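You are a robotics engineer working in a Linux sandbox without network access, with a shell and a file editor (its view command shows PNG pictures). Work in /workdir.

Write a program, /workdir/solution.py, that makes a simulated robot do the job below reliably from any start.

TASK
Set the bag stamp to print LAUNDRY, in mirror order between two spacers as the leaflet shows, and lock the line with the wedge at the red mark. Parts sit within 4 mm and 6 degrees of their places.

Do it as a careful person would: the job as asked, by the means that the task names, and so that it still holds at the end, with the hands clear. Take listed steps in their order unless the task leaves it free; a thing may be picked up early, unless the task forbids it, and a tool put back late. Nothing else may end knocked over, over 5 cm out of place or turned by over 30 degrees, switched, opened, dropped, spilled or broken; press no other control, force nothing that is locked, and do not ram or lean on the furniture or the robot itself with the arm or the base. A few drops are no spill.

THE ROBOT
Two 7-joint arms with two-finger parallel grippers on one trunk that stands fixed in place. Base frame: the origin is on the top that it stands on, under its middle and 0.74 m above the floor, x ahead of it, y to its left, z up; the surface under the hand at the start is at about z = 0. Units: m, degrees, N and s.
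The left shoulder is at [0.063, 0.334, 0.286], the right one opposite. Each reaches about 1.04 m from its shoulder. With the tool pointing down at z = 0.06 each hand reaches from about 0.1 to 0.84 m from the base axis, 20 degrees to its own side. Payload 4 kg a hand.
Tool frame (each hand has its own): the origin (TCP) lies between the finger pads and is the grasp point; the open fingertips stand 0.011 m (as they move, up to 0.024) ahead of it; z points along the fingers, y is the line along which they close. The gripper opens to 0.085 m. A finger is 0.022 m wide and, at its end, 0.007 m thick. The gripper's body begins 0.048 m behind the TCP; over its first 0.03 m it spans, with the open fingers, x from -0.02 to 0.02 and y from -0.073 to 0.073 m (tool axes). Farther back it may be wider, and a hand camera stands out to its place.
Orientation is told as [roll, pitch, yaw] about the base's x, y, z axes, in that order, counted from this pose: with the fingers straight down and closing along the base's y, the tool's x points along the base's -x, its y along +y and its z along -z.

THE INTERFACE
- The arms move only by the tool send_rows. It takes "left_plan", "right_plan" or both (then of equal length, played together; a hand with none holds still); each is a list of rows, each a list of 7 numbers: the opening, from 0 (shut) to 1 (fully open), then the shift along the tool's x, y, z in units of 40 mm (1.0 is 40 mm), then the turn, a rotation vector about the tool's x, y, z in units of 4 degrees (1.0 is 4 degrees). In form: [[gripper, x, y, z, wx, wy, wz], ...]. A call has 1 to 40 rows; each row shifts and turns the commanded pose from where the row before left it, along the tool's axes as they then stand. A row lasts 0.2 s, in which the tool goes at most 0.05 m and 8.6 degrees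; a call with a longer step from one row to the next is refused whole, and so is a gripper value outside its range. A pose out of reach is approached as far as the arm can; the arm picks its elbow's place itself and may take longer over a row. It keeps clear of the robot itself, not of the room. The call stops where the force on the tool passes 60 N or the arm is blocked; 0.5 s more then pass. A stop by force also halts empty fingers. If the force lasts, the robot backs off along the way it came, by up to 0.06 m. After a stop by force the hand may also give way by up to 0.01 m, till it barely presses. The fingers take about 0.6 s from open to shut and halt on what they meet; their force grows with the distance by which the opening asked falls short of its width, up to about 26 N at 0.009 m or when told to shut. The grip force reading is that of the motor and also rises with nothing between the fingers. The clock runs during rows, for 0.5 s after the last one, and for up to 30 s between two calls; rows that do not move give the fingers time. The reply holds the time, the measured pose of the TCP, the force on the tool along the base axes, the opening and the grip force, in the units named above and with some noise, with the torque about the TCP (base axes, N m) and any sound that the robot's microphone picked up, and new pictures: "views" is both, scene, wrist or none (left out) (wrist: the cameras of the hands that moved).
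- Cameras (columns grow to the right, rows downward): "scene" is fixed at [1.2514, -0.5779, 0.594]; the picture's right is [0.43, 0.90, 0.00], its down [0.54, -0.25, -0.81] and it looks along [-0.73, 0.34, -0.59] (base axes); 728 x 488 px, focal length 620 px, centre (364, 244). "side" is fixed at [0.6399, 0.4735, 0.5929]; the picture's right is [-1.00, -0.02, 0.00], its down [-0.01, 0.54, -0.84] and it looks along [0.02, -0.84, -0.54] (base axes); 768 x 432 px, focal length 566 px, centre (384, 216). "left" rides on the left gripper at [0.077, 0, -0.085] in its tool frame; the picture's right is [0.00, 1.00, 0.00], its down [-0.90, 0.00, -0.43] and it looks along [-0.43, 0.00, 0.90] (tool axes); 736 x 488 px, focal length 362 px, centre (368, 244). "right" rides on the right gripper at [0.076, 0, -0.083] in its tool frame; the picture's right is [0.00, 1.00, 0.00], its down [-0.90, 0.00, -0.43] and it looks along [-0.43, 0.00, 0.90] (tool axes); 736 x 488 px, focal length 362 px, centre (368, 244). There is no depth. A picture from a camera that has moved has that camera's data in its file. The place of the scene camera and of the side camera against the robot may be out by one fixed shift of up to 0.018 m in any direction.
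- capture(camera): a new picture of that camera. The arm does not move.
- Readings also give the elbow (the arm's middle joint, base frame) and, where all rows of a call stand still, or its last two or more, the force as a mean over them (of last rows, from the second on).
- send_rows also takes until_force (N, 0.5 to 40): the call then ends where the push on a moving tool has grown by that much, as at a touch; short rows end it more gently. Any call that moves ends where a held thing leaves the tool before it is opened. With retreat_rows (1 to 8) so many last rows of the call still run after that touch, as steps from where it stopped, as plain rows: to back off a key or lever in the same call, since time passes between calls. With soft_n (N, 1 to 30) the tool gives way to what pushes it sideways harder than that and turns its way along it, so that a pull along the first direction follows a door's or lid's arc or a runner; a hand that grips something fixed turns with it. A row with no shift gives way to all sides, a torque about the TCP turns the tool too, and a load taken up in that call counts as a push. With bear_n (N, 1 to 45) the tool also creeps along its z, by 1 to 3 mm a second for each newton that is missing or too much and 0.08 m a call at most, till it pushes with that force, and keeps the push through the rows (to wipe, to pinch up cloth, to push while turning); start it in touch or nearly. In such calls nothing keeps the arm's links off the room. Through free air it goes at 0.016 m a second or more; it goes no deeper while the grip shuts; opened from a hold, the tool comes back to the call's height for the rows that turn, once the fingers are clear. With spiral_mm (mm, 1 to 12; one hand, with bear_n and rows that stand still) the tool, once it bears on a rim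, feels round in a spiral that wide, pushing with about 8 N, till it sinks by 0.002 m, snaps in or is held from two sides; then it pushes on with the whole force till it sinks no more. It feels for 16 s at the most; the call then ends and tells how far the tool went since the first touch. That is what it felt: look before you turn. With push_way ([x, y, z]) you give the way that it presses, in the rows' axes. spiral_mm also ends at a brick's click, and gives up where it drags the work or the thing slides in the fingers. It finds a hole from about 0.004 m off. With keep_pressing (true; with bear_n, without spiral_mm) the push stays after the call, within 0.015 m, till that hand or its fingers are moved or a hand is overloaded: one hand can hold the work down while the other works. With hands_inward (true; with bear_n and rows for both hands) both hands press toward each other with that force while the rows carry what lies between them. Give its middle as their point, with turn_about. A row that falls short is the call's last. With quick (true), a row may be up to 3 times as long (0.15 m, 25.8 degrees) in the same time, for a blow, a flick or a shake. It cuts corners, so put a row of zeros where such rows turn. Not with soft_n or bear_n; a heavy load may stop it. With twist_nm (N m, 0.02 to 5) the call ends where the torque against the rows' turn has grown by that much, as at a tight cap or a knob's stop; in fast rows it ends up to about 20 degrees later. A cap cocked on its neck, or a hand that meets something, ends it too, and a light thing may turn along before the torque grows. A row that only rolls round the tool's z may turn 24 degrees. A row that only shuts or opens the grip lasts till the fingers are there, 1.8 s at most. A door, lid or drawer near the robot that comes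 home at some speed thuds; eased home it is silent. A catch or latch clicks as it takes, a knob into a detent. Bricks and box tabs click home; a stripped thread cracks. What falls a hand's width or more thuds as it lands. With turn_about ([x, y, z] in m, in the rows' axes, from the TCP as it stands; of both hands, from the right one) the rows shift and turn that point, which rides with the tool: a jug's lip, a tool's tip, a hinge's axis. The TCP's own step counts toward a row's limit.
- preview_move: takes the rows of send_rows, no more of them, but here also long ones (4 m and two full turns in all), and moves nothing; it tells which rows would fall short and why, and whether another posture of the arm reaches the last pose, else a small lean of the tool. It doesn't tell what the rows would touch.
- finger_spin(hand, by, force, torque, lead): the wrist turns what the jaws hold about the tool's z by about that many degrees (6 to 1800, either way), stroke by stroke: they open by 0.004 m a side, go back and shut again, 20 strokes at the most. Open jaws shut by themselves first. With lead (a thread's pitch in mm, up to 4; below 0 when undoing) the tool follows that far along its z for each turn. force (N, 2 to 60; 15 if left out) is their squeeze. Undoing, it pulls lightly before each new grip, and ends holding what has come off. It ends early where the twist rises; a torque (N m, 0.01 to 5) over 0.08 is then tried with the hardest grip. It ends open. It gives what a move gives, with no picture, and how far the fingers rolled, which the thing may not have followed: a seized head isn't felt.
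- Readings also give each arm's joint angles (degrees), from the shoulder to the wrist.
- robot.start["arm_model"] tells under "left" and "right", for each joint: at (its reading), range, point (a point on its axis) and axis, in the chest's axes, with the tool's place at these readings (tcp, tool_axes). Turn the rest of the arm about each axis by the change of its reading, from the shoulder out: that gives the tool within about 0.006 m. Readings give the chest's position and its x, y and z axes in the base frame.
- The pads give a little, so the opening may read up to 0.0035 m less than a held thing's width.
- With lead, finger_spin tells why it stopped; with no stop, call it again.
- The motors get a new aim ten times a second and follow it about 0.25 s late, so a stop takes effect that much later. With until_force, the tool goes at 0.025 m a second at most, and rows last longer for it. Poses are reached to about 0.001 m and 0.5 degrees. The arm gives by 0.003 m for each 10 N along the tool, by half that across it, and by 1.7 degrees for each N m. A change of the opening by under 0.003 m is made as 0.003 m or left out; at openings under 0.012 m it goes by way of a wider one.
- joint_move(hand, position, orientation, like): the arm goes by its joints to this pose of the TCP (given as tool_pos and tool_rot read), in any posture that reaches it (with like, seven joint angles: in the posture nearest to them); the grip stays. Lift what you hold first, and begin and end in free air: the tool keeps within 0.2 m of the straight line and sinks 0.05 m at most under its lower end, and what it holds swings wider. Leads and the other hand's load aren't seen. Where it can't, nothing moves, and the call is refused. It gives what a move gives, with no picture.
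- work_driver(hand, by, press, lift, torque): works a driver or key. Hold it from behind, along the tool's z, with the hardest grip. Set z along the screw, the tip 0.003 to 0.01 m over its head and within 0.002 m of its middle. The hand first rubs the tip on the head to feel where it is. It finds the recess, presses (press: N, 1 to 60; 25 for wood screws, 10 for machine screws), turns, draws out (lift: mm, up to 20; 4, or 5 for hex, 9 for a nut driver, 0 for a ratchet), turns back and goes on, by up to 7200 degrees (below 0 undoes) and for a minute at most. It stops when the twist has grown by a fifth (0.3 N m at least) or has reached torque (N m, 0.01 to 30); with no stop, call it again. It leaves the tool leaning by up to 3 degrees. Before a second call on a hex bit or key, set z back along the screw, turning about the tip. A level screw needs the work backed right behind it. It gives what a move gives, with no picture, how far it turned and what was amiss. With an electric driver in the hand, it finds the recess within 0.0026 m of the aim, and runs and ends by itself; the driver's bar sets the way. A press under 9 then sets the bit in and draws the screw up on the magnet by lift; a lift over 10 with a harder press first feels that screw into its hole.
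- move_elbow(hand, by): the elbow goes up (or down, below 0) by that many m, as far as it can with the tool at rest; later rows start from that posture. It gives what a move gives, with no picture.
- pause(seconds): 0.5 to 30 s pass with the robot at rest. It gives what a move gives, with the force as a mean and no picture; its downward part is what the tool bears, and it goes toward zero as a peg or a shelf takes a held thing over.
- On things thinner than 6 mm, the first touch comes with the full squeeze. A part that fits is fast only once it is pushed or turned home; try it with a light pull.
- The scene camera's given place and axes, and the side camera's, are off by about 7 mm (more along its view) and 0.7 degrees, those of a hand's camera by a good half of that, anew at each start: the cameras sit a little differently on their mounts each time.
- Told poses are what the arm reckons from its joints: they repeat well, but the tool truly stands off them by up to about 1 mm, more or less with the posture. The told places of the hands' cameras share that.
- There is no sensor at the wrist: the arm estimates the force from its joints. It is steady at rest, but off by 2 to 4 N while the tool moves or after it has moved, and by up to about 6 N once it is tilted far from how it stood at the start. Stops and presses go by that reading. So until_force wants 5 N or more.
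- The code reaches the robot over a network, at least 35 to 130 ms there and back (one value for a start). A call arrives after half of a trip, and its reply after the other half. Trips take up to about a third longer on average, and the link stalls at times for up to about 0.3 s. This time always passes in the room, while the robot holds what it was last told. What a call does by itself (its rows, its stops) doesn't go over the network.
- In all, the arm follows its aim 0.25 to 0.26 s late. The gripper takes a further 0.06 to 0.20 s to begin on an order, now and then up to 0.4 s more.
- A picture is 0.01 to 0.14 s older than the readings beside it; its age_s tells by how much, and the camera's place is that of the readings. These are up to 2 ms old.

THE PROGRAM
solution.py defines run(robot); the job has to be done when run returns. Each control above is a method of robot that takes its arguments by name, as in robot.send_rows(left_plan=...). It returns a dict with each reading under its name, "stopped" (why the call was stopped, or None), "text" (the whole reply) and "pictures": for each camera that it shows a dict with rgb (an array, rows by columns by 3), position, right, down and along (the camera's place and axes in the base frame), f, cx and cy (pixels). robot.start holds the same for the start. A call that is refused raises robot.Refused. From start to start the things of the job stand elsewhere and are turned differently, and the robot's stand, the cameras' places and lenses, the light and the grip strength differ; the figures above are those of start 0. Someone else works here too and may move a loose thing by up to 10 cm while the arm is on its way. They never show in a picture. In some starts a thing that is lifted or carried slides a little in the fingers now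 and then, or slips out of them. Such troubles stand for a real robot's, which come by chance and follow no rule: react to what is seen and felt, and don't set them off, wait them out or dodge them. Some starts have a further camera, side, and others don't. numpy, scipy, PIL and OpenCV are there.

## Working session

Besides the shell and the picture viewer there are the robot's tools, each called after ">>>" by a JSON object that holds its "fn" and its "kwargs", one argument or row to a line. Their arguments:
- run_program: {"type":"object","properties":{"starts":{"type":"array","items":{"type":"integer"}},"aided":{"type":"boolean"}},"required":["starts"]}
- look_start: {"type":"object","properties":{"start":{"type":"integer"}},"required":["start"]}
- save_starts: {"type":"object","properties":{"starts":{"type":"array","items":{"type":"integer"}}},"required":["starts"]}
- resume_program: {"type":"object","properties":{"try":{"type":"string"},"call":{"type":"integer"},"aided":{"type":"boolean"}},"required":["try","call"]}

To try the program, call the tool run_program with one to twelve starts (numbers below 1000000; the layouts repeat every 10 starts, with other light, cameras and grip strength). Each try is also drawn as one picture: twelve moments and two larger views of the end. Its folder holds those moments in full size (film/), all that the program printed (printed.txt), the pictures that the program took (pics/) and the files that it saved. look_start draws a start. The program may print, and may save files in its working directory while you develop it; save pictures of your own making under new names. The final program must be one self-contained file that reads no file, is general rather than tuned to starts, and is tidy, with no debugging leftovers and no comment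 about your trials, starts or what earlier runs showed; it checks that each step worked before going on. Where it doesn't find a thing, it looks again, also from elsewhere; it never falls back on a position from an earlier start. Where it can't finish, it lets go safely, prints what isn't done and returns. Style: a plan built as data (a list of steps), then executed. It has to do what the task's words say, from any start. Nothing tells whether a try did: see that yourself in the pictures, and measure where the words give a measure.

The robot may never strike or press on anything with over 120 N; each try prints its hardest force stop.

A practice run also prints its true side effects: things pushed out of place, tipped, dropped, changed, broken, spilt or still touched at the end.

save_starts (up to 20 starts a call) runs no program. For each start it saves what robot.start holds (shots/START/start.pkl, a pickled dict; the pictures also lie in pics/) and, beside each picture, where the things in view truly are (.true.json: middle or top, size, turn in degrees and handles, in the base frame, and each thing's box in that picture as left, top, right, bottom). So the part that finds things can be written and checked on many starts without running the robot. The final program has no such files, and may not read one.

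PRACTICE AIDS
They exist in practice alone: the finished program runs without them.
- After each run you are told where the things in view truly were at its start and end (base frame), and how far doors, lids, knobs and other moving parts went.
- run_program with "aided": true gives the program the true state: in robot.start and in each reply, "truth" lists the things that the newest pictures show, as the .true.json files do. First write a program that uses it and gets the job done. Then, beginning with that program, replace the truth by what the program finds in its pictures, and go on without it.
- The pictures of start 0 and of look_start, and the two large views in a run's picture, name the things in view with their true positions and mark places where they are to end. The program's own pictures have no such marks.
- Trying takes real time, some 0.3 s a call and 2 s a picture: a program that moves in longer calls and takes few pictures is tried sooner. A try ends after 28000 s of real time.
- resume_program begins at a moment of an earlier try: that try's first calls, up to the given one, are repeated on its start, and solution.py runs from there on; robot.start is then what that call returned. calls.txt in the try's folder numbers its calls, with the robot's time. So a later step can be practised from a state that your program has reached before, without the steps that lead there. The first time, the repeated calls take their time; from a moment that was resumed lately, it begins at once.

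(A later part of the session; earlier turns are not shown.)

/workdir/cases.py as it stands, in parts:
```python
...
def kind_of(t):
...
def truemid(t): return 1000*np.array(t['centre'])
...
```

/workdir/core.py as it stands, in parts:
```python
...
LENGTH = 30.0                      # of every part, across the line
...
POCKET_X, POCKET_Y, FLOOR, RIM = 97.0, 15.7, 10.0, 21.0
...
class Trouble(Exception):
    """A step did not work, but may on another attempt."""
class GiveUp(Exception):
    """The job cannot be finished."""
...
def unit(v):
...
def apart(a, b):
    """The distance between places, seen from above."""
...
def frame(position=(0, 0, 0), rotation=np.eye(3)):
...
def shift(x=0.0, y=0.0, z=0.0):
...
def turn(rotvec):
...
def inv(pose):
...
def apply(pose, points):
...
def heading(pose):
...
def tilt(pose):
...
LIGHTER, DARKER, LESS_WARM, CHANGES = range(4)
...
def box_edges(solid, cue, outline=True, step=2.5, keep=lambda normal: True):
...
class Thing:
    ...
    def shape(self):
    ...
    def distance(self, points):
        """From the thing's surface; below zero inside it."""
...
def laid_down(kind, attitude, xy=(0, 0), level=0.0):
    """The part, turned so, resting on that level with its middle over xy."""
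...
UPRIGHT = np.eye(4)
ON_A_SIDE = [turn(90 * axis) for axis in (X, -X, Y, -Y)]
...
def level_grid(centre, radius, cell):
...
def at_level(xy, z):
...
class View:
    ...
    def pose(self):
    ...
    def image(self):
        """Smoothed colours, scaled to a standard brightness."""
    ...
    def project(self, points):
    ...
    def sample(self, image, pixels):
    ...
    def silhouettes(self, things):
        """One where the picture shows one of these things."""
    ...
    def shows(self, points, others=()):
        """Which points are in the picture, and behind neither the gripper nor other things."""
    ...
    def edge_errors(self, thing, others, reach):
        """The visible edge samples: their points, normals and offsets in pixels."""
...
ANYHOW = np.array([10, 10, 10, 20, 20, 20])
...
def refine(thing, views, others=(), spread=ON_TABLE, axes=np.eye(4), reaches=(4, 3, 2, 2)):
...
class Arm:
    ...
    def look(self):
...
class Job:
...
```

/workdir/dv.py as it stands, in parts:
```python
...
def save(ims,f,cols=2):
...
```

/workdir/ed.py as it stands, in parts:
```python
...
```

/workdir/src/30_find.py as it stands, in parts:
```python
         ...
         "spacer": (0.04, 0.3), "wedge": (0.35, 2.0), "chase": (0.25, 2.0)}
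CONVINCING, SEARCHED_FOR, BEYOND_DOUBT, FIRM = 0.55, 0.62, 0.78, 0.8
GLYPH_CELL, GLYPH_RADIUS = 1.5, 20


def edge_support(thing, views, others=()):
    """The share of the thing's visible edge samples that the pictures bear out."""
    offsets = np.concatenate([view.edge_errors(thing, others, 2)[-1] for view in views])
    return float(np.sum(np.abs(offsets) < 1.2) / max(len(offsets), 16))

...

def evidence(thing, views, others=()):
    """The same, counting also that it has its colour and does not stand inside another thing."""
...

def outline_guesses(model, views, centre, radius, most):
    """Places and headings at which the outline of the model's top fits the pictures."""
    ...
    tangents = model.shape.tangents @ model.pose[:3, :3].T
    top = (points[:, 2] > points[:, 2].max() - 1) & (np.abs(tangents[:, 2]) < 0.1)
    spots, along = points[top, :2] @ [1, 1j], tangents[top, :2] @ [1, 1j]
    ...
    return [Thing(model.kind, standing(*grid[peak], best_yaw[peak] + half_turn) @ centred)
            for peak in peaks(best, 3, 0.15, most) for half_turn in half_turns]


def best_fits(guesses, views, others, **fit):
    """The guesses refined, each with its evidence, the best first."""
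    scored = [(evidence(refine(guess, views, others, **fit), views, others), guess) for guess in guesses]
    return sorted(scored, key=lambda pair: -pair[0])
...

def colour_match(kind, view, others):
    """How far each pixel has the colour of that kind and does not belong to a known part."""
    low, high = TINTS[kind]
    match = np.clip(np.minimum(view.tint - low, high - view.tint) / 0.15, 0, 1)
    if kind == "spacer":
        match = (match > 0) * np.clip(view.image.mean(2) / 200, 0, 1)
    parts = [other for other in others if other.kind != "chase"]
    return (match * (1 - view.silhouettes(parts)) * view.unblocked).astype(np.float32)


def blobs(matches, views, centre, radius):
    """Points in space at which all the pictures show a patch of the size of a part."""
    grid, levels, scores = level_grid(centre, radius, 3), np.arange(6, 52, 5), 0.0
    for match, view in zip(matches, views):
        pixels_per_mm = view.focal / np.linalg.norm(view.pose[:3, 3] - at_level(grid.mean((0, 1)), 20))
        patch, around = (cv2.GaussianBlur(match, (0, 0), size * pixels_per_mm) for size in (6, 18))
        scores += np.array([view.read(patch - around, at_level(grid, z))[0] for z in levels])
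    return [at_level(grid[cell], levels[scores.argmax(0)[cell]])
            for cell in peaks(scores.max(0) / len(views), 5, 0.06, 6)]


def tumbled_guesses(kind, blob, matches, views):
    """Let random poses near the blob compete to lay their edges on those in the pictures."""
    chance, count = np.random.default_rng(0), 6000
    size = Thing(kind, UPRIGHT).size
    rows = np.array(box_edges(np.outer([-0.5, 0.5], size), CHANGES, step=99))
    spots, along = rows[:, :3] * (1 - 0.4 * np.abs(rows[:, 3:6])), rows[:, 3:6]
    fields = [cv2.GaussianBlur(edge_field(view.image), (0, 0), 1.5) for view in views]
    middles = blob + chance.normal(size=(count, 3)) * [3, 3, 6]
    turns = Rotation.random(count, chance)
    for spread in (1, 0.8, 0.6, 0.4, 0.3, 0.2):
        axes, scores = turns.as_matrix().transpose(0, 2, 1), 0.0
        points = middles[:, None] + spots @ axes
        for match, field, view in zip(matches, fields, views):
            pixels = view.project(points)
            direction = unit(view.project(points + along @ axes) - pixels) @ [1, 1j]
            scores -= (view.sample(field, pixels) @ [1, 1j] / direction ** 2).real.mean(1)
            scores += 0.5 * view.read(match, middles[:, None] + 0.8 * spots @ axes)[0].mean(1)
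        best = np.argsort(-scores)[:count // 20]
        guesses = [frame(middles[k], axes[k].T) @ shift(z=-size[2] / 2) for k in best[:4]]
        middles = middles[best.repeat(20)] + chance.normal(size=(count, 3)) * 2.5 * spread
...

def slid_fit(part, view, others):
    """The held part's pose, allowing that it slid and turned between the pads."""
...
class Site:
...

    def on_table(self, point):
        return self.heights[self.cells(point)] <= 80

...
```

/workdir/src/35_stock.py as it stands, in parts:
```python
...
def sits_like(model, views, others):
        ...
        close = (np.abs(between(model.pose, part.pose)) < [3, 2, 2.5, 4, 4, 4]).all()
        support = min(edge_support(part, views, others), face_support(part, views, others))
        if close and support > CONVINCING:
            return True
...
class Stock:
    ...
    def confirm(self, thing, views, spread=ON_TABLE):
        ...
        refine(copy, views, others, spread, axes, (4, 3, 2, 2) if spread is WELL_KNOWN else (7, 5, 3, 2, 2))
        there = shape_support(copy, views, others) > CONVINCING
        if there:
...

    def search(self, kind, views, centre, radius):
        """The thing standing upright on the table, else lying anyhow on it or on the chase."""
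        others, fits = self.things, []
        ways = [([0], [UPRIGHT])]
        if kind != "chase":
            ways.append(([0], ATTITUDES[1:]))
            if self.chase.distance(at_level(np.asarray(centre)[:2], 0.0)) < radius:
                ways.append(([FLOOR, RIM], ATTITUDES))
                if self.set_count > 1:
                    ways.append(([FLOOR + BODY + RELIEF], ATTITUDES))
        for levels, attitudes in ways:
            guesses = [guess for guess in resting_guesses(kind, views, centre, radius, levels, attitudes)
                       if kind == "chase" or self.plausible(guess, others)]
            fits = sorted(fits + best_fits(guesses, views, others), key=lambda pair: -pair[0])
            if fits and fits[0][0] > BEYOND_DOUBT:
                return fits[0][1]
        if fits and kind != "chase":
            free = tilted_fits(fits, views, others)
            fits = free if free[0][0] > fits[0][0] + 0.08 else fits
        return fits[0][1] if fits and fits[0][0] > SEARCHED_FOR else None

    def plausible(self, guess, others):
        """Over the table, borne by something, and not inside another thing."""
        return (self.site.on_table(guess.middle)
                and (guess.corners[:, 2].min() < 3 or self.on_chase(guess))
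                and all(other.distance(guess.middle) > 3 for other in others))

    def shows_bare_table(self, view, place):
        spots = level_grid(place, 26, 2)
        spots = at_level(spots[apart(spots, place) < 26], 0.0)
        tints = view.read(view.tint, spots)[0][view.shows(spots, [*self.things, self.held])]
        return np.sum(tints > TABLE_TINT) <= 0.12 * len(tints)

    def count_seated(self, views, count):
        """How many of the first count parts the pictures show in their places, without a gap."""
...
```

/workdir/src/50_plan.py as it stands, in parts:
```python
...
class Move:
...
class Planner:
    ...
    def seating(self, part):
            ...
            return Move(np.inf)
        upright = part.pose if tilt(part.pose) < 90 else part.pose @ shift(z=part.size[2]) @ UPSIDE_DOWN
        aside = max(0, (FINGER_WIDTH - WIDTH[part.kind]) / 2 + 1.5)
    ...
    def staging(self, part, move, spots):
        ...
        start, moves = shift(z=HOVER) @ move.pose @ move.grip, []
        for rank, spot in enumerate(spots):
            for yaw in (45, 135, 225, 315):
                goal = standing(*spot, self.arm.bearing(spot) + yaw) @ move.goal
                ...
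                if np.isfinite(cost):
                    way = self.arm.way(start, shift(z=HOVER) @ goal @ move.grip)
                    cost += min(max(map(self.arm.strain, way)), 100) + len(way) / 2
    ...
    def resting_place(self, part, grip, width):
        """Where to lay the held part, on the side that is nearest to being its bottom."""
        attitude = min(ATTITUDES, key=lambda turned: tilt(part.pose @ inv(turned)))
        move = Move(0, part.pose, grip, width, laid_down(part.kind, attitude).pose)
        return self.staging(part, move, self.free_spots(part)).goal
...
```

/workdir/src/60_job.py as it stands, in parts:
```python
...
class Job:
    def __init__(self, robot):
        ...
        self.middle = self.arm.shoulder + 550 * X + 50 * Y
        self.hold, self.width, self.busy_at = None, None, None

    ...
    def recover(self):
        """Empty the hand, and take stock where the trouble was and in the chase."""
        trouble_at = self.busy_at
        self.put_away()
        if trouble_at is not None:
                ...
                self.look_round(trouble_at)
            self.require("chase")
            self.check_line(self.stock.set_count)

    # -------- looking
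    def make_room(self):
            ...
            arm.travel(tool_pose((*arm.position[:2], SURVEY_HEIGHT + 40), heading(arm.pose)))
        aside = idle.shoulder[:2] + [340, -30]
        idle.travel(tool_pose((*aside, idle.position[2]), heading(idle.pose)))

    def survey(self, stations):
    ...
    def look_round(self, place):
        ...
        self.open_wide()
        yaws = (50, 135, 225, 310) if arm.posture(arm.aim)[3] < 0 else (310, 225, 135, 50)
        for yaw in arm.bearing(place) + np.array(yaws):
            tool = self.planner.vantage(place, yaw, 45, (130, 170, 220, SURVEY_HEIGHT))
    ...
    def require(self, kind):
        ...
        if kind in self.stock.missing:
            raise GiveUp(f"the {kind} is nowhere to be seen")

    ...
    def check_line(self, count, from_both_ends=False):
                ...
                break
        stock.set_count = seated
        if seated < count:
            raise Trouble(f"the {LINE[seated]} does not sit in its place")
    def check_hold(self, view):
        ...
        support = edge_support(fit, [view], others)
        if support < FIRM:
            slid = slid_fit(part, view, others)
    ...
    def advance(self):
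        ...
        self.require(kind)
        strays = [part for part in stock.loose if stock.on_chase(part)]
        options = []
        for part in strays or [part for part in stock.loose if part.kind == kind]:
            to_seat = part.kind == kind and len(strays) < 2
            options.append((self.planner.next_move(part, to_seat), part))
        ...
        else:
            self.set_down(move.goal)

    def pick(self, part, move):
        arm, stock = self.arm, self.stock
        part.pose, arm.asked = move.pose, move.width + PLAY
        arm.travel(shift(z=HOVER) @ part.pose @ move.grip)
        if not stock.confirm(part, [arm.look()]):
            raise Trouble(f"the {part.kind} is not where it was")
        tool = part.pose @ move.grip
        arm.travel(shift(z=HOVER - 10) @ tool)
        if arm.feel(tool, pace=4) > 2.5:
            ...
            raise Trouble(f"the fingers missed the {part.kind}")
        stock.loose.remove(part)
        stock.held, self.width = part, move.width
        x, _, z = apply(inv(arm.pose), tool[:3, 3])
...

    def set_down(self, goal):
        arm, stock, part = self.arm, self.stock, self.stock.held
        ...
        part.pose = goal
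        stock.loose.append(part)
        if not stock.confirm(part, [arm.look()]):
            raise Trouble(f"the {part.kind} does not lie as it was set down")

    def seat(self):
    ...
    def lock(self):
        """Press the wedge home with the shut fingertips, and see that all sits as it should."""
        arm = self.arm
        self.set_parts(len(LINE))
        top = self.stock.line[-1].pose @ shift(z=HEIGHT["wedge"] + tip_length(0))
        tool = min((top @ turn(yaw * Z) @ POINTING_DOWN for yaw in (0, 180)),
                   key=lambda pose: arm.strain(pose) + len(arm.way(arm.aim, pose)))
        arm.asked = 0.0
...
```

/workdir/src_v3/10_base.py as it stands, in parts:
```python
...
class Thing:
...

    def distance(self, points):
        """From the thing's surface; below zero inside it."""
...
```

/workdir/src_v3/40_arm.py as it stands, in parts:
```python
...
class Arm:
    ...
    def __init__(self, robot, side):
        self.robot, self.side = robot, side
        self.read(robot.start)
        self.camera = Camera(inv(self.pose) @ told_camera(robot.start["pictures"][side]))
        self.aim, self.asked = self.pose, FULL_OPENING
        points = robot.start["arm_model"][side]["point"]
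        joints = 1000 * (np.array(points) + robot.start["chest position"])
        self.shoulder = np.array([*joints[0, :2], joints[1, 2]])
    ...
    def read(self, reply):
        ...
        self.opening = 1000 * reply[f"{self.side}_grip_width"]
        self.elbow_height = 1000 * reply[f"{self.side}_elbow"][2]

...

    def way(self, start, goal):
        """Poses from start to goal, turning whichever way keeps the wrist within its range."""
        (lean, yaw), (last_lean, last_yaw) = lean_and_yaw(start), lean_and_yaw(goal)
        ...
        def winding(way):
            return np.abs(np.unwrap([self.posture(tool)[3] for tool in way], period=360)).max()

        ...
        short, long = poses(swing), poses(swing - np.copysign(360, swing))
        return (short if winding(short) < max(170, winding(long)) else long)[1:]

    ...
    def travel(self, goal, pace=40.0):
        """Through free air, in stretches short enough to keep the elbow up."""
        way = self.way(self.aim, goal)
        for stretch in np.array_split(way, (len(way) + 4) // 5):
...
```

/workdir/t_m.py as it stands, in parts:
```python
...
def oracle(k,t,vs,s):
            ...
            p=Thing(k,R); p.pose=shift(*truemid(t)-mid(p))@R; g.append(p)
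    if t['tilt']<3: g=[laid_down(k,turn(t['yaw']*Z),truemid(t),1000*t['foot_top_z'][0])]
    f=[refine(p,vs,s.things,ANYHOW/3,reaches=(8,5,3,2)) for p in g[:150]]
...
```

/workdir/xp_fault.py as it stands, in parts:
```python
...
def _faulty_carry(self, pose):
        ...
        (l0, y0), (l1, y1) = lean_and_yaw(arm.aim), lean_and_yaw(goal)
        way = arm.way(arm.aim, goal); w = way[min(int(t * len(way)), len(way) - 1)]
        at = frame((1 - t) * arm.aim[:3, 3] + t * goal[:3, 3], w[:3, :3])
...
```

View /workdir/v/a.png

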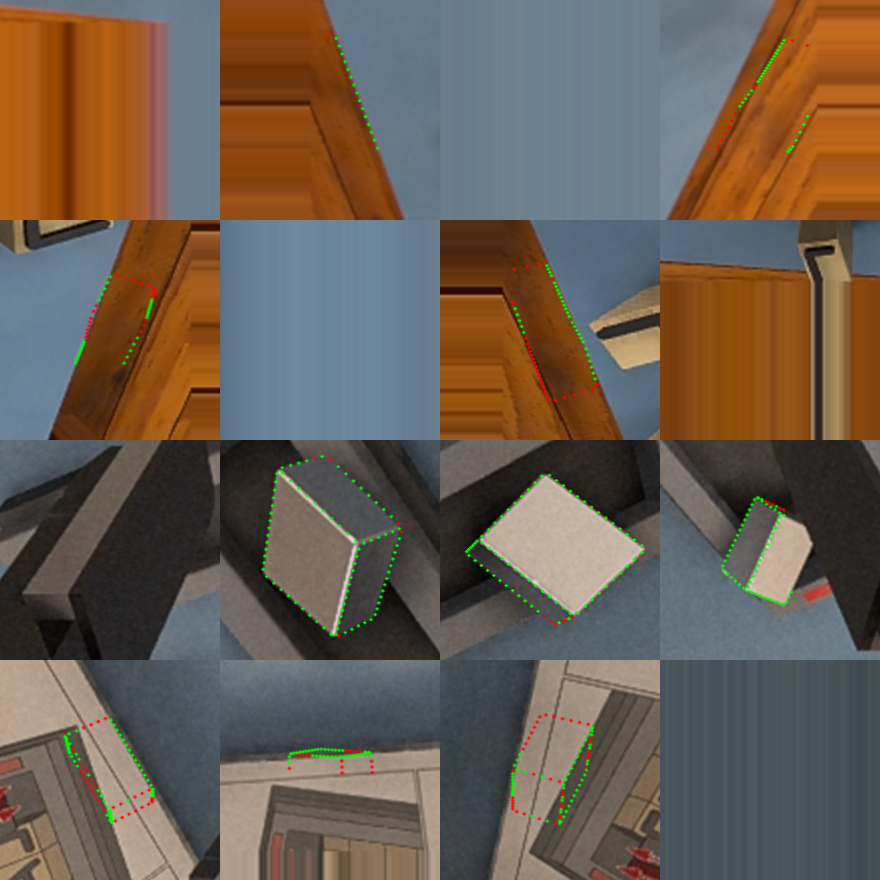

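```bash
cd /workdir && python - <<'E'
from ed import *
cut('30_find.py',"def colour_match(","def slid_fit",'''def colour_match(kind, view, others):
    """How far each pixel has the colour of that kind and does not belong to a known part."""
    low, high = TINTS[kind]
    match = np.clip(np.minimum(view.tint - low, high - view.tint) / 0.15, 0, 1)
    if kind == "spacer":
        match = (match > 0) * np.clip(view.image.mean(2) / 200, 0, 1)
    parts = [other for other in others if other.kind != "chase"]
    return (match * (1 - view.silhouettes(parts)) * view.unblocked).astype(np.float32)


def blobs(views, matches, grid, allowed):
    """Points over the grid at which the pictures agree on a patch of the size of a part."""
    levels, scores = np.arange(6, 52, 5), 0.0
    for view, match in zip(views, matches):
        per_mm = view.focal / np.linalg.norm(view.pose[:3, 3] - [*grid.mean((0, 1)), 20])
        patch, around = (cv2.GaussianBlur(match, (0, 0), size * per_mm) for size in (6, 18))
        scores += np.array([view.read(patch - around, at_level(grid, z))[0] for z in levels])
    return [at_level(grid[cell], levels[scores.argmax(0)[cell]])
            for cell in peaks(allowed * scores.max(0) / len(views), 5, 0.06, 6)]


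def tumbled_guesses(kind, views, matches, blob):
    """Let random poses near the blob compete to lay their edges on those in the pictures."""
    size, count, heirs = Thing(kind, UPRIGHT).size, 6000, 15
    rows = np.array(box_edges(np.outer([-0.5, 0.5], size), CHANGES, step=LENGTH))
    spots, along = rows[:, :3] * (1 - 0.4 * np.abs(rows[:, 3:6])), rows[:, 3:6]
    fields = [cv2.GaussianBlur(edge_field(view.image) * cv2.dilate(match, None)[..., None], (0, 0), 1.5)
              for view, match in zip(views, matches)]
    middles, turns = blob + CHANCE.normal(size=(count, 3)) * [3, 3, 6], Rotation.random(count, CHANCE)
    for spread in (1, 0.8, 0.6, 0.4, 0.3, 0.2):
        axes, scores = turns.as_matrix().transpose(0, 2, 1), 0.0
        points = middles[:, None] + spots @ axes
        for view, match, field in zip(views, matches, fields):
            pixels = view.project(points)
            direction = unit(view.project(points + along @ axes) - pixels) @ [1, 1j]
            scores -= (view.sample(field, pixels) @ [1, 1j] * direction.conj() ** 2).real.mean(1)
            scores += 0.3 * view.read(match, middles[:, None] + 0.8 * spots @ axes)[0].mean(1)
        parents = np.argsort(-scores)[:count // heirs]
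        best = [frame(middles[k], axes[k].T) @ shift(z=-size[2] / 2) for k in parents[:6]]
        parents, nudges = parents.repeat(heirs), spread * CHANCE.normal(size=(2, count, 3))
        middles = middles[parents] + 2.5 * nudges[0]
        turns = turns[parents] * Rotation.from_rotvec(9 * nudges[1], degrees=True)
    return [Thing(kind, pose) for pose in best]


def every_way_up(part):
    """The part with its sides exchanged in all ways, as one is easily taken for another."""
    middle = shift(z=part.size[2] / 2)
    return [Thing(part.kind, part.pose @ middle @ turn(yaw * Z) @ attitude @ inv(middle))
            for attitude in ATTITUDES for yaw in range(0, 360, 90)]


def nearest_attitude(pose):
    return min(ATTITUDES, key=lambda attitude: tilt(pose @ inv(attitude)))


def settled(part, views, others):
    """The part laid exactly flat, if it lies on the table."""
    attitude = nearest_attitude(part.pose)
    rest = part.pose @ inv(attitude)
    flat = laid_down(part.kind, turn(heading(rest) * Z) @ attitude, part.middle)
    if tilt(rest) > 6 or abs(flat.middle[2] - part.middle[2]) > 2.5:
        return part
    return refine(flat, views, others)


''')
sub('30_find.py',("GLYPH_CELL, GLYPH_RADIUS = 1.5, 20\n","GLYPH_CELL, GLYPH_RADIUS = 1.5, 20\nCHANCE = np.random.default_rng(0)\n"),
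("CONVINCING, SEARCHED_FOR, BEYOND_DOUBT, FIRM = 0.55, 0.62, 0.78, 0.8","CONVINCING, BEYOND_DOUBT = 0.55, 0.8"),
('''def evidence(thing, views''','''def borne_out(thing, views, others):
    return min(edge_support(thing, views, others), face_support(thing, views, others)) > CONVINCING


def evidence(thing, views'''),
('''    def on_table(self, point):
        return self.heights[self.cells(point)] <= 80''','''    def on_table(self, points):
        return self.heights[self.cells(points)] <= 80'''))
sub('60_job.py',("support < FIRM:","support < BEYOND_DOUBT:"),
('''            raise GiveUp(f"the {kind} is nowhere to be seen")''','''            raise Trouble(f"the {kind} is nowhere to be seen")'''),
('''        yaws = (50, 135, 225, 310) if arm.posture(arm.aim)[3] < 0 else (310, 225, 135, 50)
        for yaw in arm.bearing(place) + np.array(yaws):''','''        yaws = (50, 135, 225, 310) if arm.roll < 0 else (310, 225, 135, 50)
        for yaw in arm.bearing(place) + np.array(yaws) + CHANCE.uniform(-10, 10):'''),
('''        aside = idle.shoulder[:2] + [340, -30]
        idle.travel(tool_pose((*aside, idle.position[2]), heading(idle.pose)))''','''        aside = idle.shoulder[:2] + [340, -30]
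        yaw = heading(idle.pose) + idle.bearing(aside) - idle.bearing(idle.position)
        idle.travel(tool_pose((*aside, idle.position[2]), yaw))'''))
sub('35_stock.py',('''        support = min(edge_support(part, views, others), face_support(part, views, others))
        if close and support > CONVINCING:''','''        if close and borne_out(part, views, others):'''),
("there = shape_support(copy, views, others) > CONVINCING","there = borne_out(copy, views, others)"))
cut('35_stock.py',"    def search(self","    def shows_bare_table",'''    def search(self, kind, views, centre, radius):
        """The thing standing upright on the table, else lying anyhow on it or on other things."""
        others = self.things
        guesses = outline_guesses(Thing(kind, UPRIGHT), views, centre, radius)
        fits = best_fits([guess for guess in guesses if self.plausible(guess, views)], views, others)
        if kind != "chase" and not (fits and fits[0][0] > BEYOND_DOUBT):
            fits += self.tumbled_fits(kind, views, level_grid(centre, radius, 3))
        support, thing = max(fits, key=lambda pair: pair[0], default=(0, None))
        return settled(thing, views, others) if support > CONVINCING else None

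    def tumbled_fits(self, kind, views, grid):
        others, fits = self.things, []
        matches = [colour_match(kind, view, others) for view in views]
        for blob in blobs(views, matches, grid, self.site.on_table(grid)):
            rough = [refine(guess, views, others, ANYHOW)
                     for guess in tumbled_guesses(kind, views, matches, blob)]
            ways = every_way_up(max(rough, key=lambda part: edge_support(part, views, others)))
            fits += [fit for fit in best_fits(ways, views, others, spread=ANYHOW, reaches=(8, 6, 4, 3, 2))
                     if self.plausible(fit[1], views)]
            if any(support > BEYOND_DOUBT for support, _ in fits):
                break
        return fits

    def plausible(self, guess, views):
        """Seen whole, over the table, borne by something, and not inside another thing."""
        if guess.kind == "chase":
            return True
        points = apply(guess.pose, guess.shape.points)
        gap = min(points[:, 2].min(), *(thing.distance(points).min() for thing in self.things))
        borne = gap < 3 or self.site.intrusion(points, self.site.small) > 0
        whole = sum(view.shows(guess.corners).all() for view in views) >= min(2, len(views))
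        return whole and self.site.on_table(guess.middle) and borne and gap > -4

''')
sub('30_find.py',('def outline_guesses(model, views, centre, radius, most):','def outline_guesses(model, views, centre, radius):'),
("peaks(best, 3, 0.15, most)","peaks(best, 3, 0.15, 4 + int(radius / 20))"))
sub('50_plan.py',('''        attitude = min(ATTITUDES, key=lambda turned: tilt(part.pose @ inv(turned)))
        move = Move(0, part.pose, grip, width, laid_down(part.kind, attitude).pose)''','''        move = Move(0, part.pose, grip, width, laid_down(part.kind, nearest_attitude(part.pose)).pose)'''),
("self.arm.way(start, shift(z=HOVER) @ goal @ move.grip)","self.arm.way(start, shift(z=HOVER) @ goal @ move.grip, roll)"),
("        for rank, spot in enumerate(spots):\n","        roll = self.arm.posture(start)[3]\n        for rank, spot in enumerate(spots):\n"))
sub('60_job.py',("len(arm.way(arm.aim, pose))","len(arm.way(arm.aim, pose, arm.roll))"))
sub('40_arm.py',('''        self.robot, self.side = robot, side
        self.read(robot.start)
''','''        self.robot, self.side = robot, side
        model = robot.start["arm_model"][side]
        self.roll_sign = -np.sign(np.dot(model["axis"][-1], model["tool_axes"][2]))
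        self.read(robot.start)
'''),('''        points = robot.start["arm_model"][side]["point"]
        joints = 1000 * (np.array(points) + robot.start["chest position"])''','''        joints = 1000 * (np.array(model["point"]) + robot.start["chest position"])'''),
('''        self.elbow_height = 1000''','''        self.roll = self.roll_sign * reply[f"{self.side}_joint angles"][-1]
        self.elbow_height = 1000'''),
('''    def way(self, start, goal):
        """Poses from start to goal, turning whichever way keeps the wrist within its range."""''','''    def way(self, start, goal, roll):
        """Poses from start to goal, turning whichever way keeps the wrist's roll in its range."""'''),
('''            return np.abs(np.unwrap([self.posture(tool)[3] for tool in way], period=360)).max()''','''            rolls = np.unwrap([roll] + [self.posture(tool)[3] for tool in way], period=360)
            return np.abs(rolls[1:]).max()'''),
("(short if winding(short) < max(170, winding(long)) else long)","(short if winding(short) <= max(170, winding(long)) else long)"),
("way = self.way(self.aim, goal)","way = self.way(self.aim, goal, self.roll)"))
E
sed -i 's/FIRM\b/BEYOND_DOUBT/g' hooks.py; sed -i 's/arm.way(arm.aim, goal)/arm.way(arm.aim, goal, arm.roll)/' xp_fault.py
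cat > t_n.py <<'E'
from cases import *
import time,sys
C=[c for f in sorted(glob.glob('cases_*.pkl')) for c in pickle.load(open(f,'rb'))]
for name,k,vs,s,centre,radius,t,p in C[int(sys.argv[1])::2]:
  if len(sys.argv)>2 and sys.argv[2] not in name+k: continue
  for rep in range(int(sys.argv[3]) if len(sys.argv)>3 else 1):
    t0=time.process_time(); o=s.things
    q=s.search(k,vs,centre,radius)
    if q is None: print(name[2:],k,t['tilt'],'NONE',flush=True); continue
    d=np.linalg.norm(q.middle-p.middle); zz=q.pose[:3,2]@p.pose[:3,2]
    ok=d<1.5 and (zz>.99 or k=='spacer' and zz<-.99)
    print(name[2:],k,t['tilt'],'ok' if ok else 'BAD','d%.1f zz%.2f ev%.2f t%.0f'%(d,zz,evidence(q,vs,o),time.process_time()-t0),flush=True)
E
export OMP_NUM_THREADS=1 OPENBLAS_NUM_THREADS=1; (timeout 550 python t_n.py 0 > o1.txt 2>&1 &) ; sleep 2; timeout 550 python t_n.py 1 > o2.txt 2>&1; sleep 25; cat o1.txt o2.txt | grep -c ok; cat o1.txt o2.txt | grep -v " ok " | sort; cat o1.txt o2.txt | grep -o "ev0...\|t[0-9]*$" | sort | tr '\n' ' '
```

```text
41
2_122@102 wedge 90 BAD d0.7 zz-0.89 ev0.77 t10
2_122@56 spacer 90 NONE
ev0.59 ev0.63 ev0.65 ev0.66 ev0.69 ev0.70 ev0.70 ev0.71 ev0.77 ev0.78 ev0.80 ev0.81 ev0.82 ev0.84 ev0.85 ev0.86 ev0.88 ev0.89 ev0.90 ev0.90 ev0.90 ev0.90 ev0.90 ev0.92 ev0.92 ev0.92 ev0.92 ev0.92 ev0.93 ev0.93 ev0.94 ev0.94 ev0.94 ev0.95 ev0.95 ev0.95 ev0.95 ev0.96 ev0.96 ev0.97 ev0.99 ev0.99 t0 t0 t0 t0 t0 t1 t1 t10 t10 t10 t11 t11 t14 t15 t16 t16 t18 t19 t2 t3 t3 t3 t3 t3 t3 t3 t3 t3 t3 t3 t3 t3 t3 t4 t4 t4 t4 t4 t4 t5 t6 t6 
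```

```bash
cd /workdir && cat > t_o.py <<'E'
from cases import *
C=pickle.load(open('cases_012.pkl','rb'))
ims=[]
for nm,kk in (('122@102','wedge'),('122@56','spacer')):
    name,k,vs,s,centre,radius,t,p=[c for c in C if nm in c[0] and c[1]==kk][0]
    o=s.things
    print(nm,s.plausible(p,vs),[bool(v.shows(p.corners).all()) for v in vs],evidence(p,vs,o))
    M=[colour_match(k,v,o) for v in vs]; g=level_grid(centre,radius,3)
    b=blobs(vs,M,g,s.site.on_table(g))[0]; print(fmt(b-p.middle))
    for rep in range(3):
        G=tumbled_guesses(k,vs,M,b); R=[refine(x,vs,o,ANYHOW) for x in G]
        print([round(edge_support(x,vs,o),2) for x in R]); r=max(R,key=lambda x:edge_support(x,vs,o))
        print([(round(e,2),round(q.pose[:3,2]@p.pose[:3,2],2),bool(s.plausible(q,vs))) for e,q in best_fits(every_way_up(r),vs,o,spread=ANYHOW,reaches=(8,6,4,3,2))[:5]])
    for v in vs: ims.append(crop(v,[r],p.middle,220,2))
save(ims,'v/a.png',4)
E
python t_o.py | sed 's/np.float64//g'
```

```text
122@102 True [True, False, True, True] 0.933649289099526
[1.0, -1.5, 0.4]
[0.81, 0.77, 0.82, 0.78, 0.77, 0.81]
[(0.81, (0.89), False), (0.81, (0.89), False), (0.77, (-0.89), True), (0.77, (-0.89), True), (0.54, (-0.75), False)]
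[0.77, 0.76, 0.77, 0.77, 0.77, 0.77]
[(0.81, (0.89), False), (0.81, (0.89), False), (0.77, (-0.89), True), (0.77, (-0.89), True), (0.54, (-0.75), False)]
[0.82, 0.81, 0.82, 0.77, 0.76, 0.82]
[(0.82, (0.89), False), (0.82, (0.89), False), (0.77, (-0.89), True), (0.77, (-0.89), True), (0.55, (-0.75), False)]
122@56 True [True, True, True, True] 0.9254901960784314
[0.1, 1.6, 9.3]
[0.42, 0.42, 0.39, 0.42, 0.44, 0.44]
[(0.46, (-0.99), True), (0.46, (-0.99), True), (0.45, (0.99), True), (0.45, (0.99), True), (0.4, (-0.98), False)]
[0.41, 0.42, 0.43, 0.44, 0.48, 0.44]
[(0.49, (0.98), False), (0.49, (0.98), False), (0.49, (-0.98), False), (0.49, (-0.98), False), (0.45, (0.99), True)]
[0.42, 0.44, 0.42, 0.4, 0.43, 0.38]
[(0.46, (-0.99), True), (0.46, (-0.99), True), (0.45, (0.99), True), (0.45, (0.99), True), (0.4, (0.97), False)]
```

View /workdir/v/a.png

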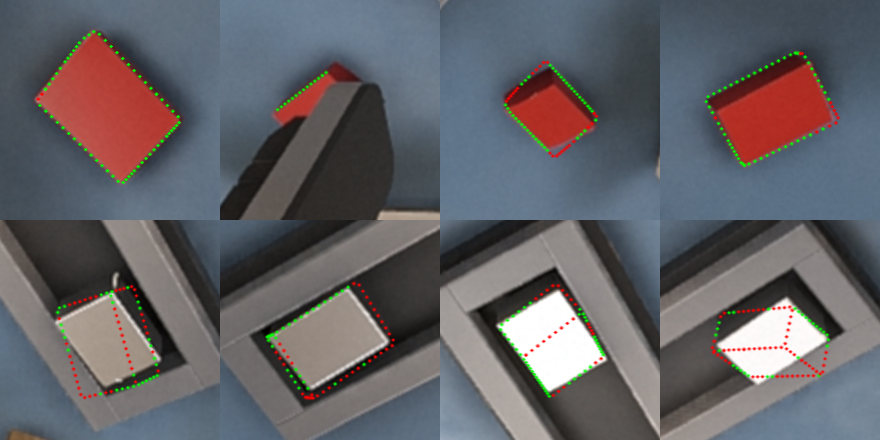

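```bash
cd /workdir && python - <<'E'
from ed import *
sub('35_stock.py',('''            rough = [refine(guess, views, others, ANYHOW)
                     for guess in tumbled_guesses(kind, views, matches, blob)]
''','''            guesses = tumbled_guesses(kind, views, matches, blob)
            for attitude, level in itertools.product((UPRIGHT, *ON_A_SIDE[::2]), (0, FLOOR)):
                guesses += outline_guesses(laid_down(kind, attitude, level=level), views, blob, 12)[:2]
            rough = [refine(guess, views, others, ANYHOW) for guess in guesses]
'''))
E
cat > tn.sh <<'E'
#!/bin/sh
export OMP_NUM_THREADS=1 OPENBLAS_NUM_THREADS=1; cd /workdir; python -c "import dv"
timeout 570 python t_n.py 0 "$@" > o1.txt 2>&1 & sleep 2; timeout 568 python t_n.py 1 "$@" > o2.txt 2>&1; wait
cat o1.txt o2.txt | grep -c " ok "; cat o1.txt o2.txt | grep -v " ok " | sort; cat o1.txt o2.txt | grep -E "ev0.[56]" | sort -u -k1,2
E
chmod +x tn.sh; ./tn.sh _ 2
```

```text
82
2_122@102 wedge 90 BAD d0.7 zz-0.89 ev0.75 t14
2_122@102 wedge 90 BAD d0.7 zz-0.89 ev0.77 t14
2_123@173 N 0 NONE
2_123@173 N 0 NONE
1_112@247 N 90 ok d0.5 zz1.00 ev0.63 t13
2_121@205 D 97 ok d0.0 zz1.00 ev0.59 t14
2_121@227 A 180 ok d0.2 zz1.00 ev0.64 t17
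2_123@198 N 90 ok d0.3 zz1.00 ev0.66 t18
2_125@206 A 90 ok d0.1 zz1.00 ev0.69 t16
```

```bash
cd /workdir && cat > t_o.py <<'E'
from cases import *
C=pickle.load(open('cases_012.pkl','rb'))
for nm,kk in (('122@102','wedge'),('123@173','N')):
    name,k,vs,s,centre,radius,t,p=[c for c in C if nm in c[0] and c[1]==kk][0]
    o=s.things
    print(nm,s.plausible(p,vs),[bool(v.shows(p.corners).all()) for v in vs],evidence(p,vs,o),apart(p.middle,centre))
    M=[colour_match(k,v,o) for v in vs]; g=level_grid(centre,radius,3)
    B=blobs(vs,M,g,s.site.on_table(g)); print([fmt(b-p.middle,0) for b in B])
    b=min(B,key=lambda b:apart(b,p.middle))
    for att in (UPRIGHT,*ON_A_SIDE[::2]):
        G=outline_guesses(laid_down(k,att),vs,b,12)[:2]
        print([(fmt(x.middle-p.middle),round(edge_support(x,vs,o),2),round(edge_support(refine(x,vs,o,ANYHOW),vs,o),2),round(tilt(x.pose))) for x in G])
E
python t_o.py | sed 's/np.float64//g'; sed -n '/def search/,/def shows_bare/p' src/35_stock.py
```

```text
122@102 True [True, False, True, True] 0.933649289099526 121.0563560683974
[[1.0, -1.0, 0.0], [109.0, -82.0, 15.0], [40.0, -31.0, 45.0], [202.0, 83.0, 5.0], [199.0, 38.0, 45.0]]
[([1.0, -2.7, 6.4], 0.3, 0.45, 11), ([1.0, -2.7, 6.4], 0.3, 0.45, 11)]
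[([3.5, -0.2, 9.4], 0.18, 0.39, 92), ([3.5, -0.2, 9.4], 0.19, 0.33, 87)]
[([1.0, 3.5, -0.6], 0.21, 0.41, 86), ([1.0, 3.5, -0.6], 0.22, 0.42, 90)]
123@173 True [True, True, True, True] 0.9412335960512984 14.898151989756292
[[23.0, 108.0, -43.0], [-10.0, -12.0, 2.0], [11.0, 12.0, 2.0], [-115.0, -99.0, -33.0], [-49.0, 15.0, -23.0], [-91.0, -132.0, -28.0]]
[([-13.6, -16.7, -37.0], 0.11, 0.24, 14), ([-13.6, -16.7, -37.0], 0.11, 0.24, 14)]
[([-13.6, -5.5, -34.5], 0.17, 0.38, 75), ([-13.6, -5.5, -34.5], 0.12, 0.12, 91)]
[]
    def search(self, kind, views, centre, radius):
        """The thing standing upright on the table, else lying anyhow on it or on other things."""
        others = self.things
        guesses = outline_guesses(Thing(kind, UPRIGHT), views, centre, radius)
        fits = best_fits([guess for guess in guesses if self.plausible(guess, views)], views, others)
        if kind != "chase" and not (fits and fits[0][0] > BEYOND_DOUBT):
            fits += self.tumbled_fits(kind, views, level_grid(centre, radius, 3))
        support, thing = max(fits, key=lambda pair: pair[0], default=(0, None))
        return settled(thing, views, others) if support > CONVINCING else None

    def tumbled_fits(self, kind, views, grid):
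        others, fits = self.things, []
        matches = [colour_match(kind, view, others) for view in views]
        for blob in blobs(views, matches, grid, self.site.on_table(grid)):
            guesses = tumbled_guesses(kind, views, matches, blob)
            for attitude, level in itertools.product((UPRIGHT, *ON_A_SIDE[::2]), (0, FLOOR)):
                guesses += outline_guesses(laid_down(kind, attitude, level=level), views, blob, 12)[:2]
            rough = [refine(guess, views, others, ANYHOW) for guess in guesses]
            ways = every_way_up(max(rough, key=lambda part: edge_support(part, views, others)))
            fits += [fit for fit in best_fits(ways, views, others, spread=ANYHOW, reaches=(8, 6, 4, 3, 2))
                     if self.plausible(fit[1], views)]
            if any(support > BEYOND_DOUBT for support, _ in fits):
                break
        return fits

    def plausible(self, guess, views):
        """Seen whole, over the table, borne by something, and not inside another thing."""
        if guess.kind == "chase":
            return True
        points = apply(guess.pose, guess.shape.points)
        gap = min(points[:, 2].min(), *(thing.distance(points).min() for thing in self.things))
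        borne = gap < 3 or self.site.intrusion(points, self.site.small) > 0
        whole = sum(view.shows(guess.corners).all() for view in views) >= min(2, len(views))
        return whole and self.site.on_table(guess.middle) and borne and gap > -4

    def shows_bare_table(self, view, place):
```

```bash
cd /workdir && python - <<'E'
from ed import *
sub('30_find.py',('"""How far each pixel has the colour of that kind and does not belong to a known part."""','"""How far each pixel has the colour of that kind; less so where a known part shows."""'),
("(1 - view.silhouettes(parts))","(1 - 0.6 * view.silhouettes(parts))"),
('''def blobs(views, matches, grid, allowed):
    """Points over the grid at which the pictures agree on a patch of the size of a part."""
    levels, scores = np.arange(6, 52, 5), 0.0
''','''def blobs(views, matches, others, grid, allowed):
    """Points over the grid at which the pictures agree on a patch of the size of a part."""
    space, scores = np.array([at_level(grid, z) for z in range(6, 60, 5)]), 0.0
'''),
('''        scores += np.array([view.read(patch - around, at_level(grid, z))[0] for z in levels])
    return [at_level(grid[cell], levels[scores.argmax(0)[cell]])
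            for cell in peaks(allowed * scores.max(0) / len(views), 5, 0.06, 6)]''','''        scores += np.array([view.read(patch - around, layer)[0] for layer in space])
    for other in others:
        scores *= other.distance(space) > 3
    return [space[scores.argmax(0)[cell]][cell]
            for cell in peaks(allowed * scores.max(0) / len(views), 5, 0.06, 8)]'''),
("points[:, 2].max() - 1) &","points[:, 2].max() - 1.5) &"),
('''def best_fits(guesses, views, others, **fit):''','''def free_fit(part, views, others):
    return refine(part, views, others, ANYHOW, reaches=(8, 6, 4, 3, 2))


def best_fits(guesses, views, others, fit=refine):'''),
("evidence(refine(guess, views, others, **fit), views, others)","evidence(fit(guess, views, others), views, others)"))
sub('35_stock.py',("blobs(views, matches, grid, self","blobs(views, matches, others, grid, self"),
("rough = [refine(guess, views, others, ANYHOW) for guess in guesses]","rough = [free_fit(guess, views, others) for guess in guesses]"),
('''            fits += [fit for fit in best_fits(ways, views, others, spread=ANYHOW, reaches=(8, 6, 4, 3, 2))
                     if self.plausible(fit[1], views)]''','''            fits += [(support, part) for support, part in best_fits(ways, views, others, free_fit)
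                     if self.plausible(part, views)]'''))
sub('60_job.py',('''        part.pose, arm.asked = move.pose, move.width + PLAY
        arm.travel(shift(z=HOVER) @ part.pose @ move.grip)
''','''        part.pose, arm.asked = move.pose, move.width + PLAY
        stock.loose.remove(part)
        arm.travel(shift(z=HOVER) @ part.pose @ move.grip)
'''),('''        stock.loose.remove(part)
        stock.held, self.width''','''        stock.held, self.width'''),
('''        stock.loose.append(part)
        if not stock.confirm(part, [arm.look()]):
            raise Trouble(f"the {part.kind} does not lie as it was set down")
''','''        if not stock.confirm(part, [arm.look()]):
            raise Trouble(f"the {part.kind} does not lie as it was set down")
        stock.loose.append(part)
'''))
E
./tn.sh _ 1
```

```text
42
2_122@102 wedge 90 BAD d0.7 zz-1.00 ev0.93 t4
1_112@247 N 90 ok d0.5 zz1.00 ev0.63 t22
2_121@205 D 97 ok d0.0 zz1.00 ev0.59 t23
2_121@227 A 180 ok d0.2 zz1.00 ev0.64 t27
2_123@198 N 90 ok d0.3 zz1.00 ev0.66 t27
2_125@206 A 90 ok d0.1 zz1.00 ev0.69 t30
```

```bash
cd /workdir && cat > t_p.py <<'E'
from cases import *
def flipped(p):
    m=shift(z=p.size[2]/2); return Thing(p.kind,p.pose@m@turn(180*Y)@inv(m))
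for name,k,vs,s,centre,radius,t,p in pickle.load(open('cases_012.pkl','rb')):
    if k!='wedge': continue
    o=s.things; q=free_fit(flipped(p),vs,o)
    print(name,t['tilt'],'off centre %.0f'%apart(p.middle,centre),'%.2f flipped %.2f'%(edge_support(p,vs,o),edge_support(q,vs,o)),[(round(edge_support(p,[v],o),2),round(edge_support(refine(flipped(p),[v],o,ANYHOW/5),[v],o),2)) for v in vs])
for run in ('010_start102','010_start103','010_start104','010_start106','010_start107','010_start110'):
    V,st,log,snap=loadrun(run); out=[]
    for n,v in V.items():
        w=[t for t in v.truth or [] if kind_of(t)=='wedge' and t['foot_top_z'][0]<.002]
        if w and apart(truemid(w[0]),v.tool[:3,3])<70:
            p=refine(laid_down('wedge',turn(w[0]['yaw']*Z),truemid(w[0])),[v],reaches=(7,5,3,2,2)); q=refine(flipped(p),[v],reaches=(7,5,3,2,2))
            out.append('z%.0f %.2f/%.2f'%(v.tool[2,3],edge_support(p,[v]),edge_support(q,[v])))
    print(run,out)
E
python t_p.py
```

```text
012_121@182 78 off centre 20 0.93 flipped 0.89 [(1.0, 0.89), (1.0, 1.0), (0.8, 1.0), (0.92, 0.88)]
012_121@205 86 off centre 53 0.91 flipped 0.87 [(1.0, 0.95), (1.0, 1.0), (0.91, 1.0), (0.78, 0.81)]
012_122@79 0 off centre 10 0.95 flipped 0.84 [(1.0, 1.0), (0.8, 0.87), (1.0, 1.0), (0.98, 0.8)]
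012_122@102 90 off centre 121 0.93 flipped 0.92 [(1.0, 1.0), (1.0, 0.94), (0.88, 0.94), (0.91, 0.94)]
012_123@173 90 off centre 98 1.00 flipped 0.97 [(1.0, 1.0), (1.0, 1.0), (1.0, 1.0), (1.0, 1.0)]
012_124@80 0 off centre 8 0.99 flipped 0.88 [(1.0, 0.86), (1.0, 1.0), (0.98, 0.86), (0.98, 0.98)]
012_125@183 103 off centre 22 0.96 flipped 0.90 [(0.84, 0.89), (1.0, 0.95), (1.0, 0.94), (1.0, 1.0)]
012_125@206 73 off centre 48 1.00 flipped 0.91 [(1.0, 0.98), (1.0, 1.0), (0.98, 0.95), (1.0, 1.0)]
012_126@182 153 off centre 7 0.93 flipped 0.72 [(0.87, 0.93), (1.0, 0.96), (0.94, 0.87), (0.89, 0.77)]
010_start102 ['z80 0.89/0.86', 'z71 1.00/0.65', 'z79 1.00/1.00']
010_start103 ['z289 0.97/1.00', 'z290 0.61/0.80', 'z79 1.00/1.00']
010_start104 ['z290 1.00/0.62', 'z290 0.88/0.92', 'z80 1.00/1.00', 'z78 1.00/0.89', 'z60 0.97/1.00', 'z79 1.00/1.00']
010_start106 ['z291 0.91/0.84', 'z291 0.91/0.97', 'z80 1.00/1.00']
010_start107 ['z79 1.00/1.00']
010_start110 ['z71 1.00/0.48', 'z71 1.00/0.50', 'z79 1.00/1.00']
```

```bash
cd /workdir && cat > t_p.py <<'E'
from cases import *
def flipped(p):
    m=shift(z=p.size[2]/2); return Thing(p.kind,p.pose@m@turn(180*Y)@inv(m))
def sharp(p,vs,o,w=0.6):
    off=np.concatenate([v.edge_errors(p,o,2)[-1] for v in vs]); return np.nansum(np.exp(-(off/w)**2))/len(off)
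for name,k,vs,s,centre,radius,t,p in pickle.load(open('cases_012.pkl','rb')):
    if k!='wedge': continue
    o=s.things; q=free_fit(flipped(p),vs,o); p=settled(free_fit(p,vs,o),vs,o); q=settled(q,vs,o)
    print(name,t['tilt'],'off centre %.0f'%apart(p.middle,centre),'%.2f/%.2f  sharp %.2f/%.2f'%(edge_support(p,vs,o),edge_support(q,vs,o),sharp(p,vs,o),sharp(q,vs,o)))
for d in sorted(glob.glob('runs/01[012]*')):
    run=d[5:]; V,st,log,snap=loadrun(run); allv=list(V.values())
    w=[t for v in allv[:6] for t in v.truth or [] if kind_of(t)=='wedge'][0]; out=[]
    for vs in (allv[:6],allv[6:10]):
        p=refine(laid_down('wedge',turn(w['yaw']*Z),truemid(w)),vs); q=refine(flipped(p),vs)
        if sum(v.shows(p.corners).all() for v in vs)>1: out.append('%.2f/%.2f sharp %.2f/%.2f'%(edge_support(p,vs),edge_support(q,vs),sharp(p,vs,()),sharp(q,vs,())))
    print(run,out,round(apart(p.middle,snap[1][2])))
E
python t_p.py
```

```text
012_121@182 78 off centre 20 0.92/0.89  sharp 0.63/0.55
012_121@205 86 off centre 53 0.90/0.87  sharp 0.68/0.54
012_122@79 0 off centre 10 0.95/0.84  sharp 0.80/0.59
012_122@102 90 off centre 121 0.86/0.93  sharp 0.58/0.60
012_123@173 90 off centre 98 0.94/0.94  sharp 0.78/0.58
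012_124@80 0 off centre 8 1.00/0.88  sharp 0.82/0.50
012_125@183 103 off centre 22 0.95/0.90  sharp 0.81/0.59
012_125@206 73 off centre 48 0.99/0.91  sharp 0.76/0.65
012_126@182 153 off centre 6 0.91/0.72  sharp 0.69/0.45
010_start102 ['0.96/0.73 sharp 0.63/0.40'] 197
010_start103 ['0.92/0.81 sharp 0.67/0.47'] 147
010_start104 ['0.91/0.76 sharp 0.67/0.40'] 154
010_start106 ['0.92/0.93 sharp 0.69/0.52'] 250
010_start107 ['0.96/0.94 sharp 0.79/0.67'] 288
010_start110 ['0.79/0.70 sharp 0.61/0.32', '0.93/0.79 sharp 0.69/0.53'] 148
011_start111 ['0.96/0.93 sharp 0.70/0.64'] 198
011_start112 ['0.97/0.72 sharp 0.73/0.42'] 197
011_start113 ['0.88/0.67 sharp 0.53/0.38'] 147
011_start114 ['0.88/0.73 sharp 0.63/0.41', '0.91/0.53 sharp 0.56/0.26'] 154
012_start120 ['0.84/0.65 sharp 0.60/0.39', '0.94/0.83 sharp 0.66/0.55'] 148
012_start121 ['0.93/0.87 sharp 0.69/0.63'] 198
012_start122 ['0.91/0.84 sharp 0.67/0.45'] 196
012_start123 ['0.92/0.86 sharp 0.66/0.44', '0.89/0.80 sharp 0.66/0.56'] 147
012_start124 ['0.88/0.70 sharp 0.65/0.39'] 154
012_start125 ['0.95/0.82 sharp 0.62/0.45'] 158
012_start126 ['0.93/0.86 sharp 0.74/0.53'] 250
```

```bash
cd /workdir && python - <<'E'
from ed import *
sub('30_find.py',('def edge_support(thing, views, others=()):','def edge_support(thing, views, others=(), tolerance=1.2):'),
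("np.abs(offsets) < 1.2)","np.abs(offsets) < tolerance)"),
('''def every_way_up(part):
    """The part with its sides exchanged in all ways, as one is easily taken for another."""
    middle = shift(z=part.size[2] / 2)
    return [Thing(part.kind, part.pose @ middle @ turn(yaw * Z) @ attitude @ inv(middle))
            for attitude in ATTITUDES for yaw in range(0, 360, 90)]
''','''def every_way_up(part):
    """The part with its sides exchanged in all ways, as one is easily taken for another."""
    return [part.turned(turn(yaw * Z) @ attitude) for attitude in ATTITUDES for yaw in range(0, 360, 90)]
'''),
('''def slid_fit(''','''def right_way_up(wedge, views, others):
    """The wedge tapers so little that it takes a fine measure to tell its head from its foot."""
    flipped = settled(free_fit(wedge.turned(UPSIDE_DOWN), views, others), views, others)
    gain = edge_support(flipped, views, others, 0.5) - edge_support(wedge, views, others, 0.5)
    return flipped if gain > 0.04 else wedge


def slid_fit('''))
sub('10_base.py',('''    def distance(self, points):''','''    def turned(self, rotation):
        """A copy, turned about its middle."""
        middle = shift(z=self.size[2] / 2)
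        return Thing(self.kind, self.pose @ middle @ rotation @ inv(middle))

    def distance(self, points):'''))
sub('50_plan.py',("part.pose @ shift(z=part.size[2]) @ UPSIDE_DOWN","part.turned(UPSIDE_DOWN).pose"))
sub('35_stock.py',('''        return settled(thing, views, others) if support > CONVINCING else None
''','''        if support <= CONVINCING:
            return None
        thing = settled(thing, views, others)
        return right_way_up(thing, views, others) if kind == "wedge" else thing
'''))
sub('60_job.py',("self.hold, self.width, self.busy_at = None, None, None","self.hold, self.width, self.busy_at, self.line_in_doubt = None, None, None, False"),
('''"""Empty the hand, and take stock where the trouble was and in the chase."""
        trouble_at = self.busy_at
''','''"""Empty the hand, and take stock where the trouble was."""
        trouble_at, self.line_in_doubt = self.busy_at, True
'''),
('''            self.require("chase")
            self.check_line(self.stock.set_count)
''',''),
('''        stock.set_count = seated
''','''        stock.set_count, self.line_in_doubt = seated, False
'''),
('''        strays = [part for part in stock.loose if stock.on_chase(part)]
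''','''        strays = [part for part in stock.loose if stock.on_chase(part)]
        if self.line_in_doubt and not strays:
            self.check_line(stock.set_count)
'''),
("            self.set_down(move.goal)","            self.set_down(move.goal, turned_over=tilt(move.pose) > 10)"),
("def set_down(self, goal):","def set_down(self, goal, turned_over):"),
('''        if not stock.confirm(part, [arm.look()]):
            raise Trouble(f"the {part.kind} does not lie as it was set down")
        stock.loose.append(part)
''','''        if not turned_over and stock.confirm(part, [arm.look()]):
            stock.loose.append(part)
        else:
            self.look_round(part.middle)
'''),
('''        arm = self.arm
        self.set_parts(len(LINE))
''','''        arm = self.arm
        self.require("chase")
        self.set_parts(len(LINE))
'''))
E
./tn.sh wedge 1; ./mk.sh hooks.py xp_fault.py
```

```text
8
2_122@102 wedge 90 BAD d0.7 zz-1.00 ev0.93 t5
1843 solution.py
```

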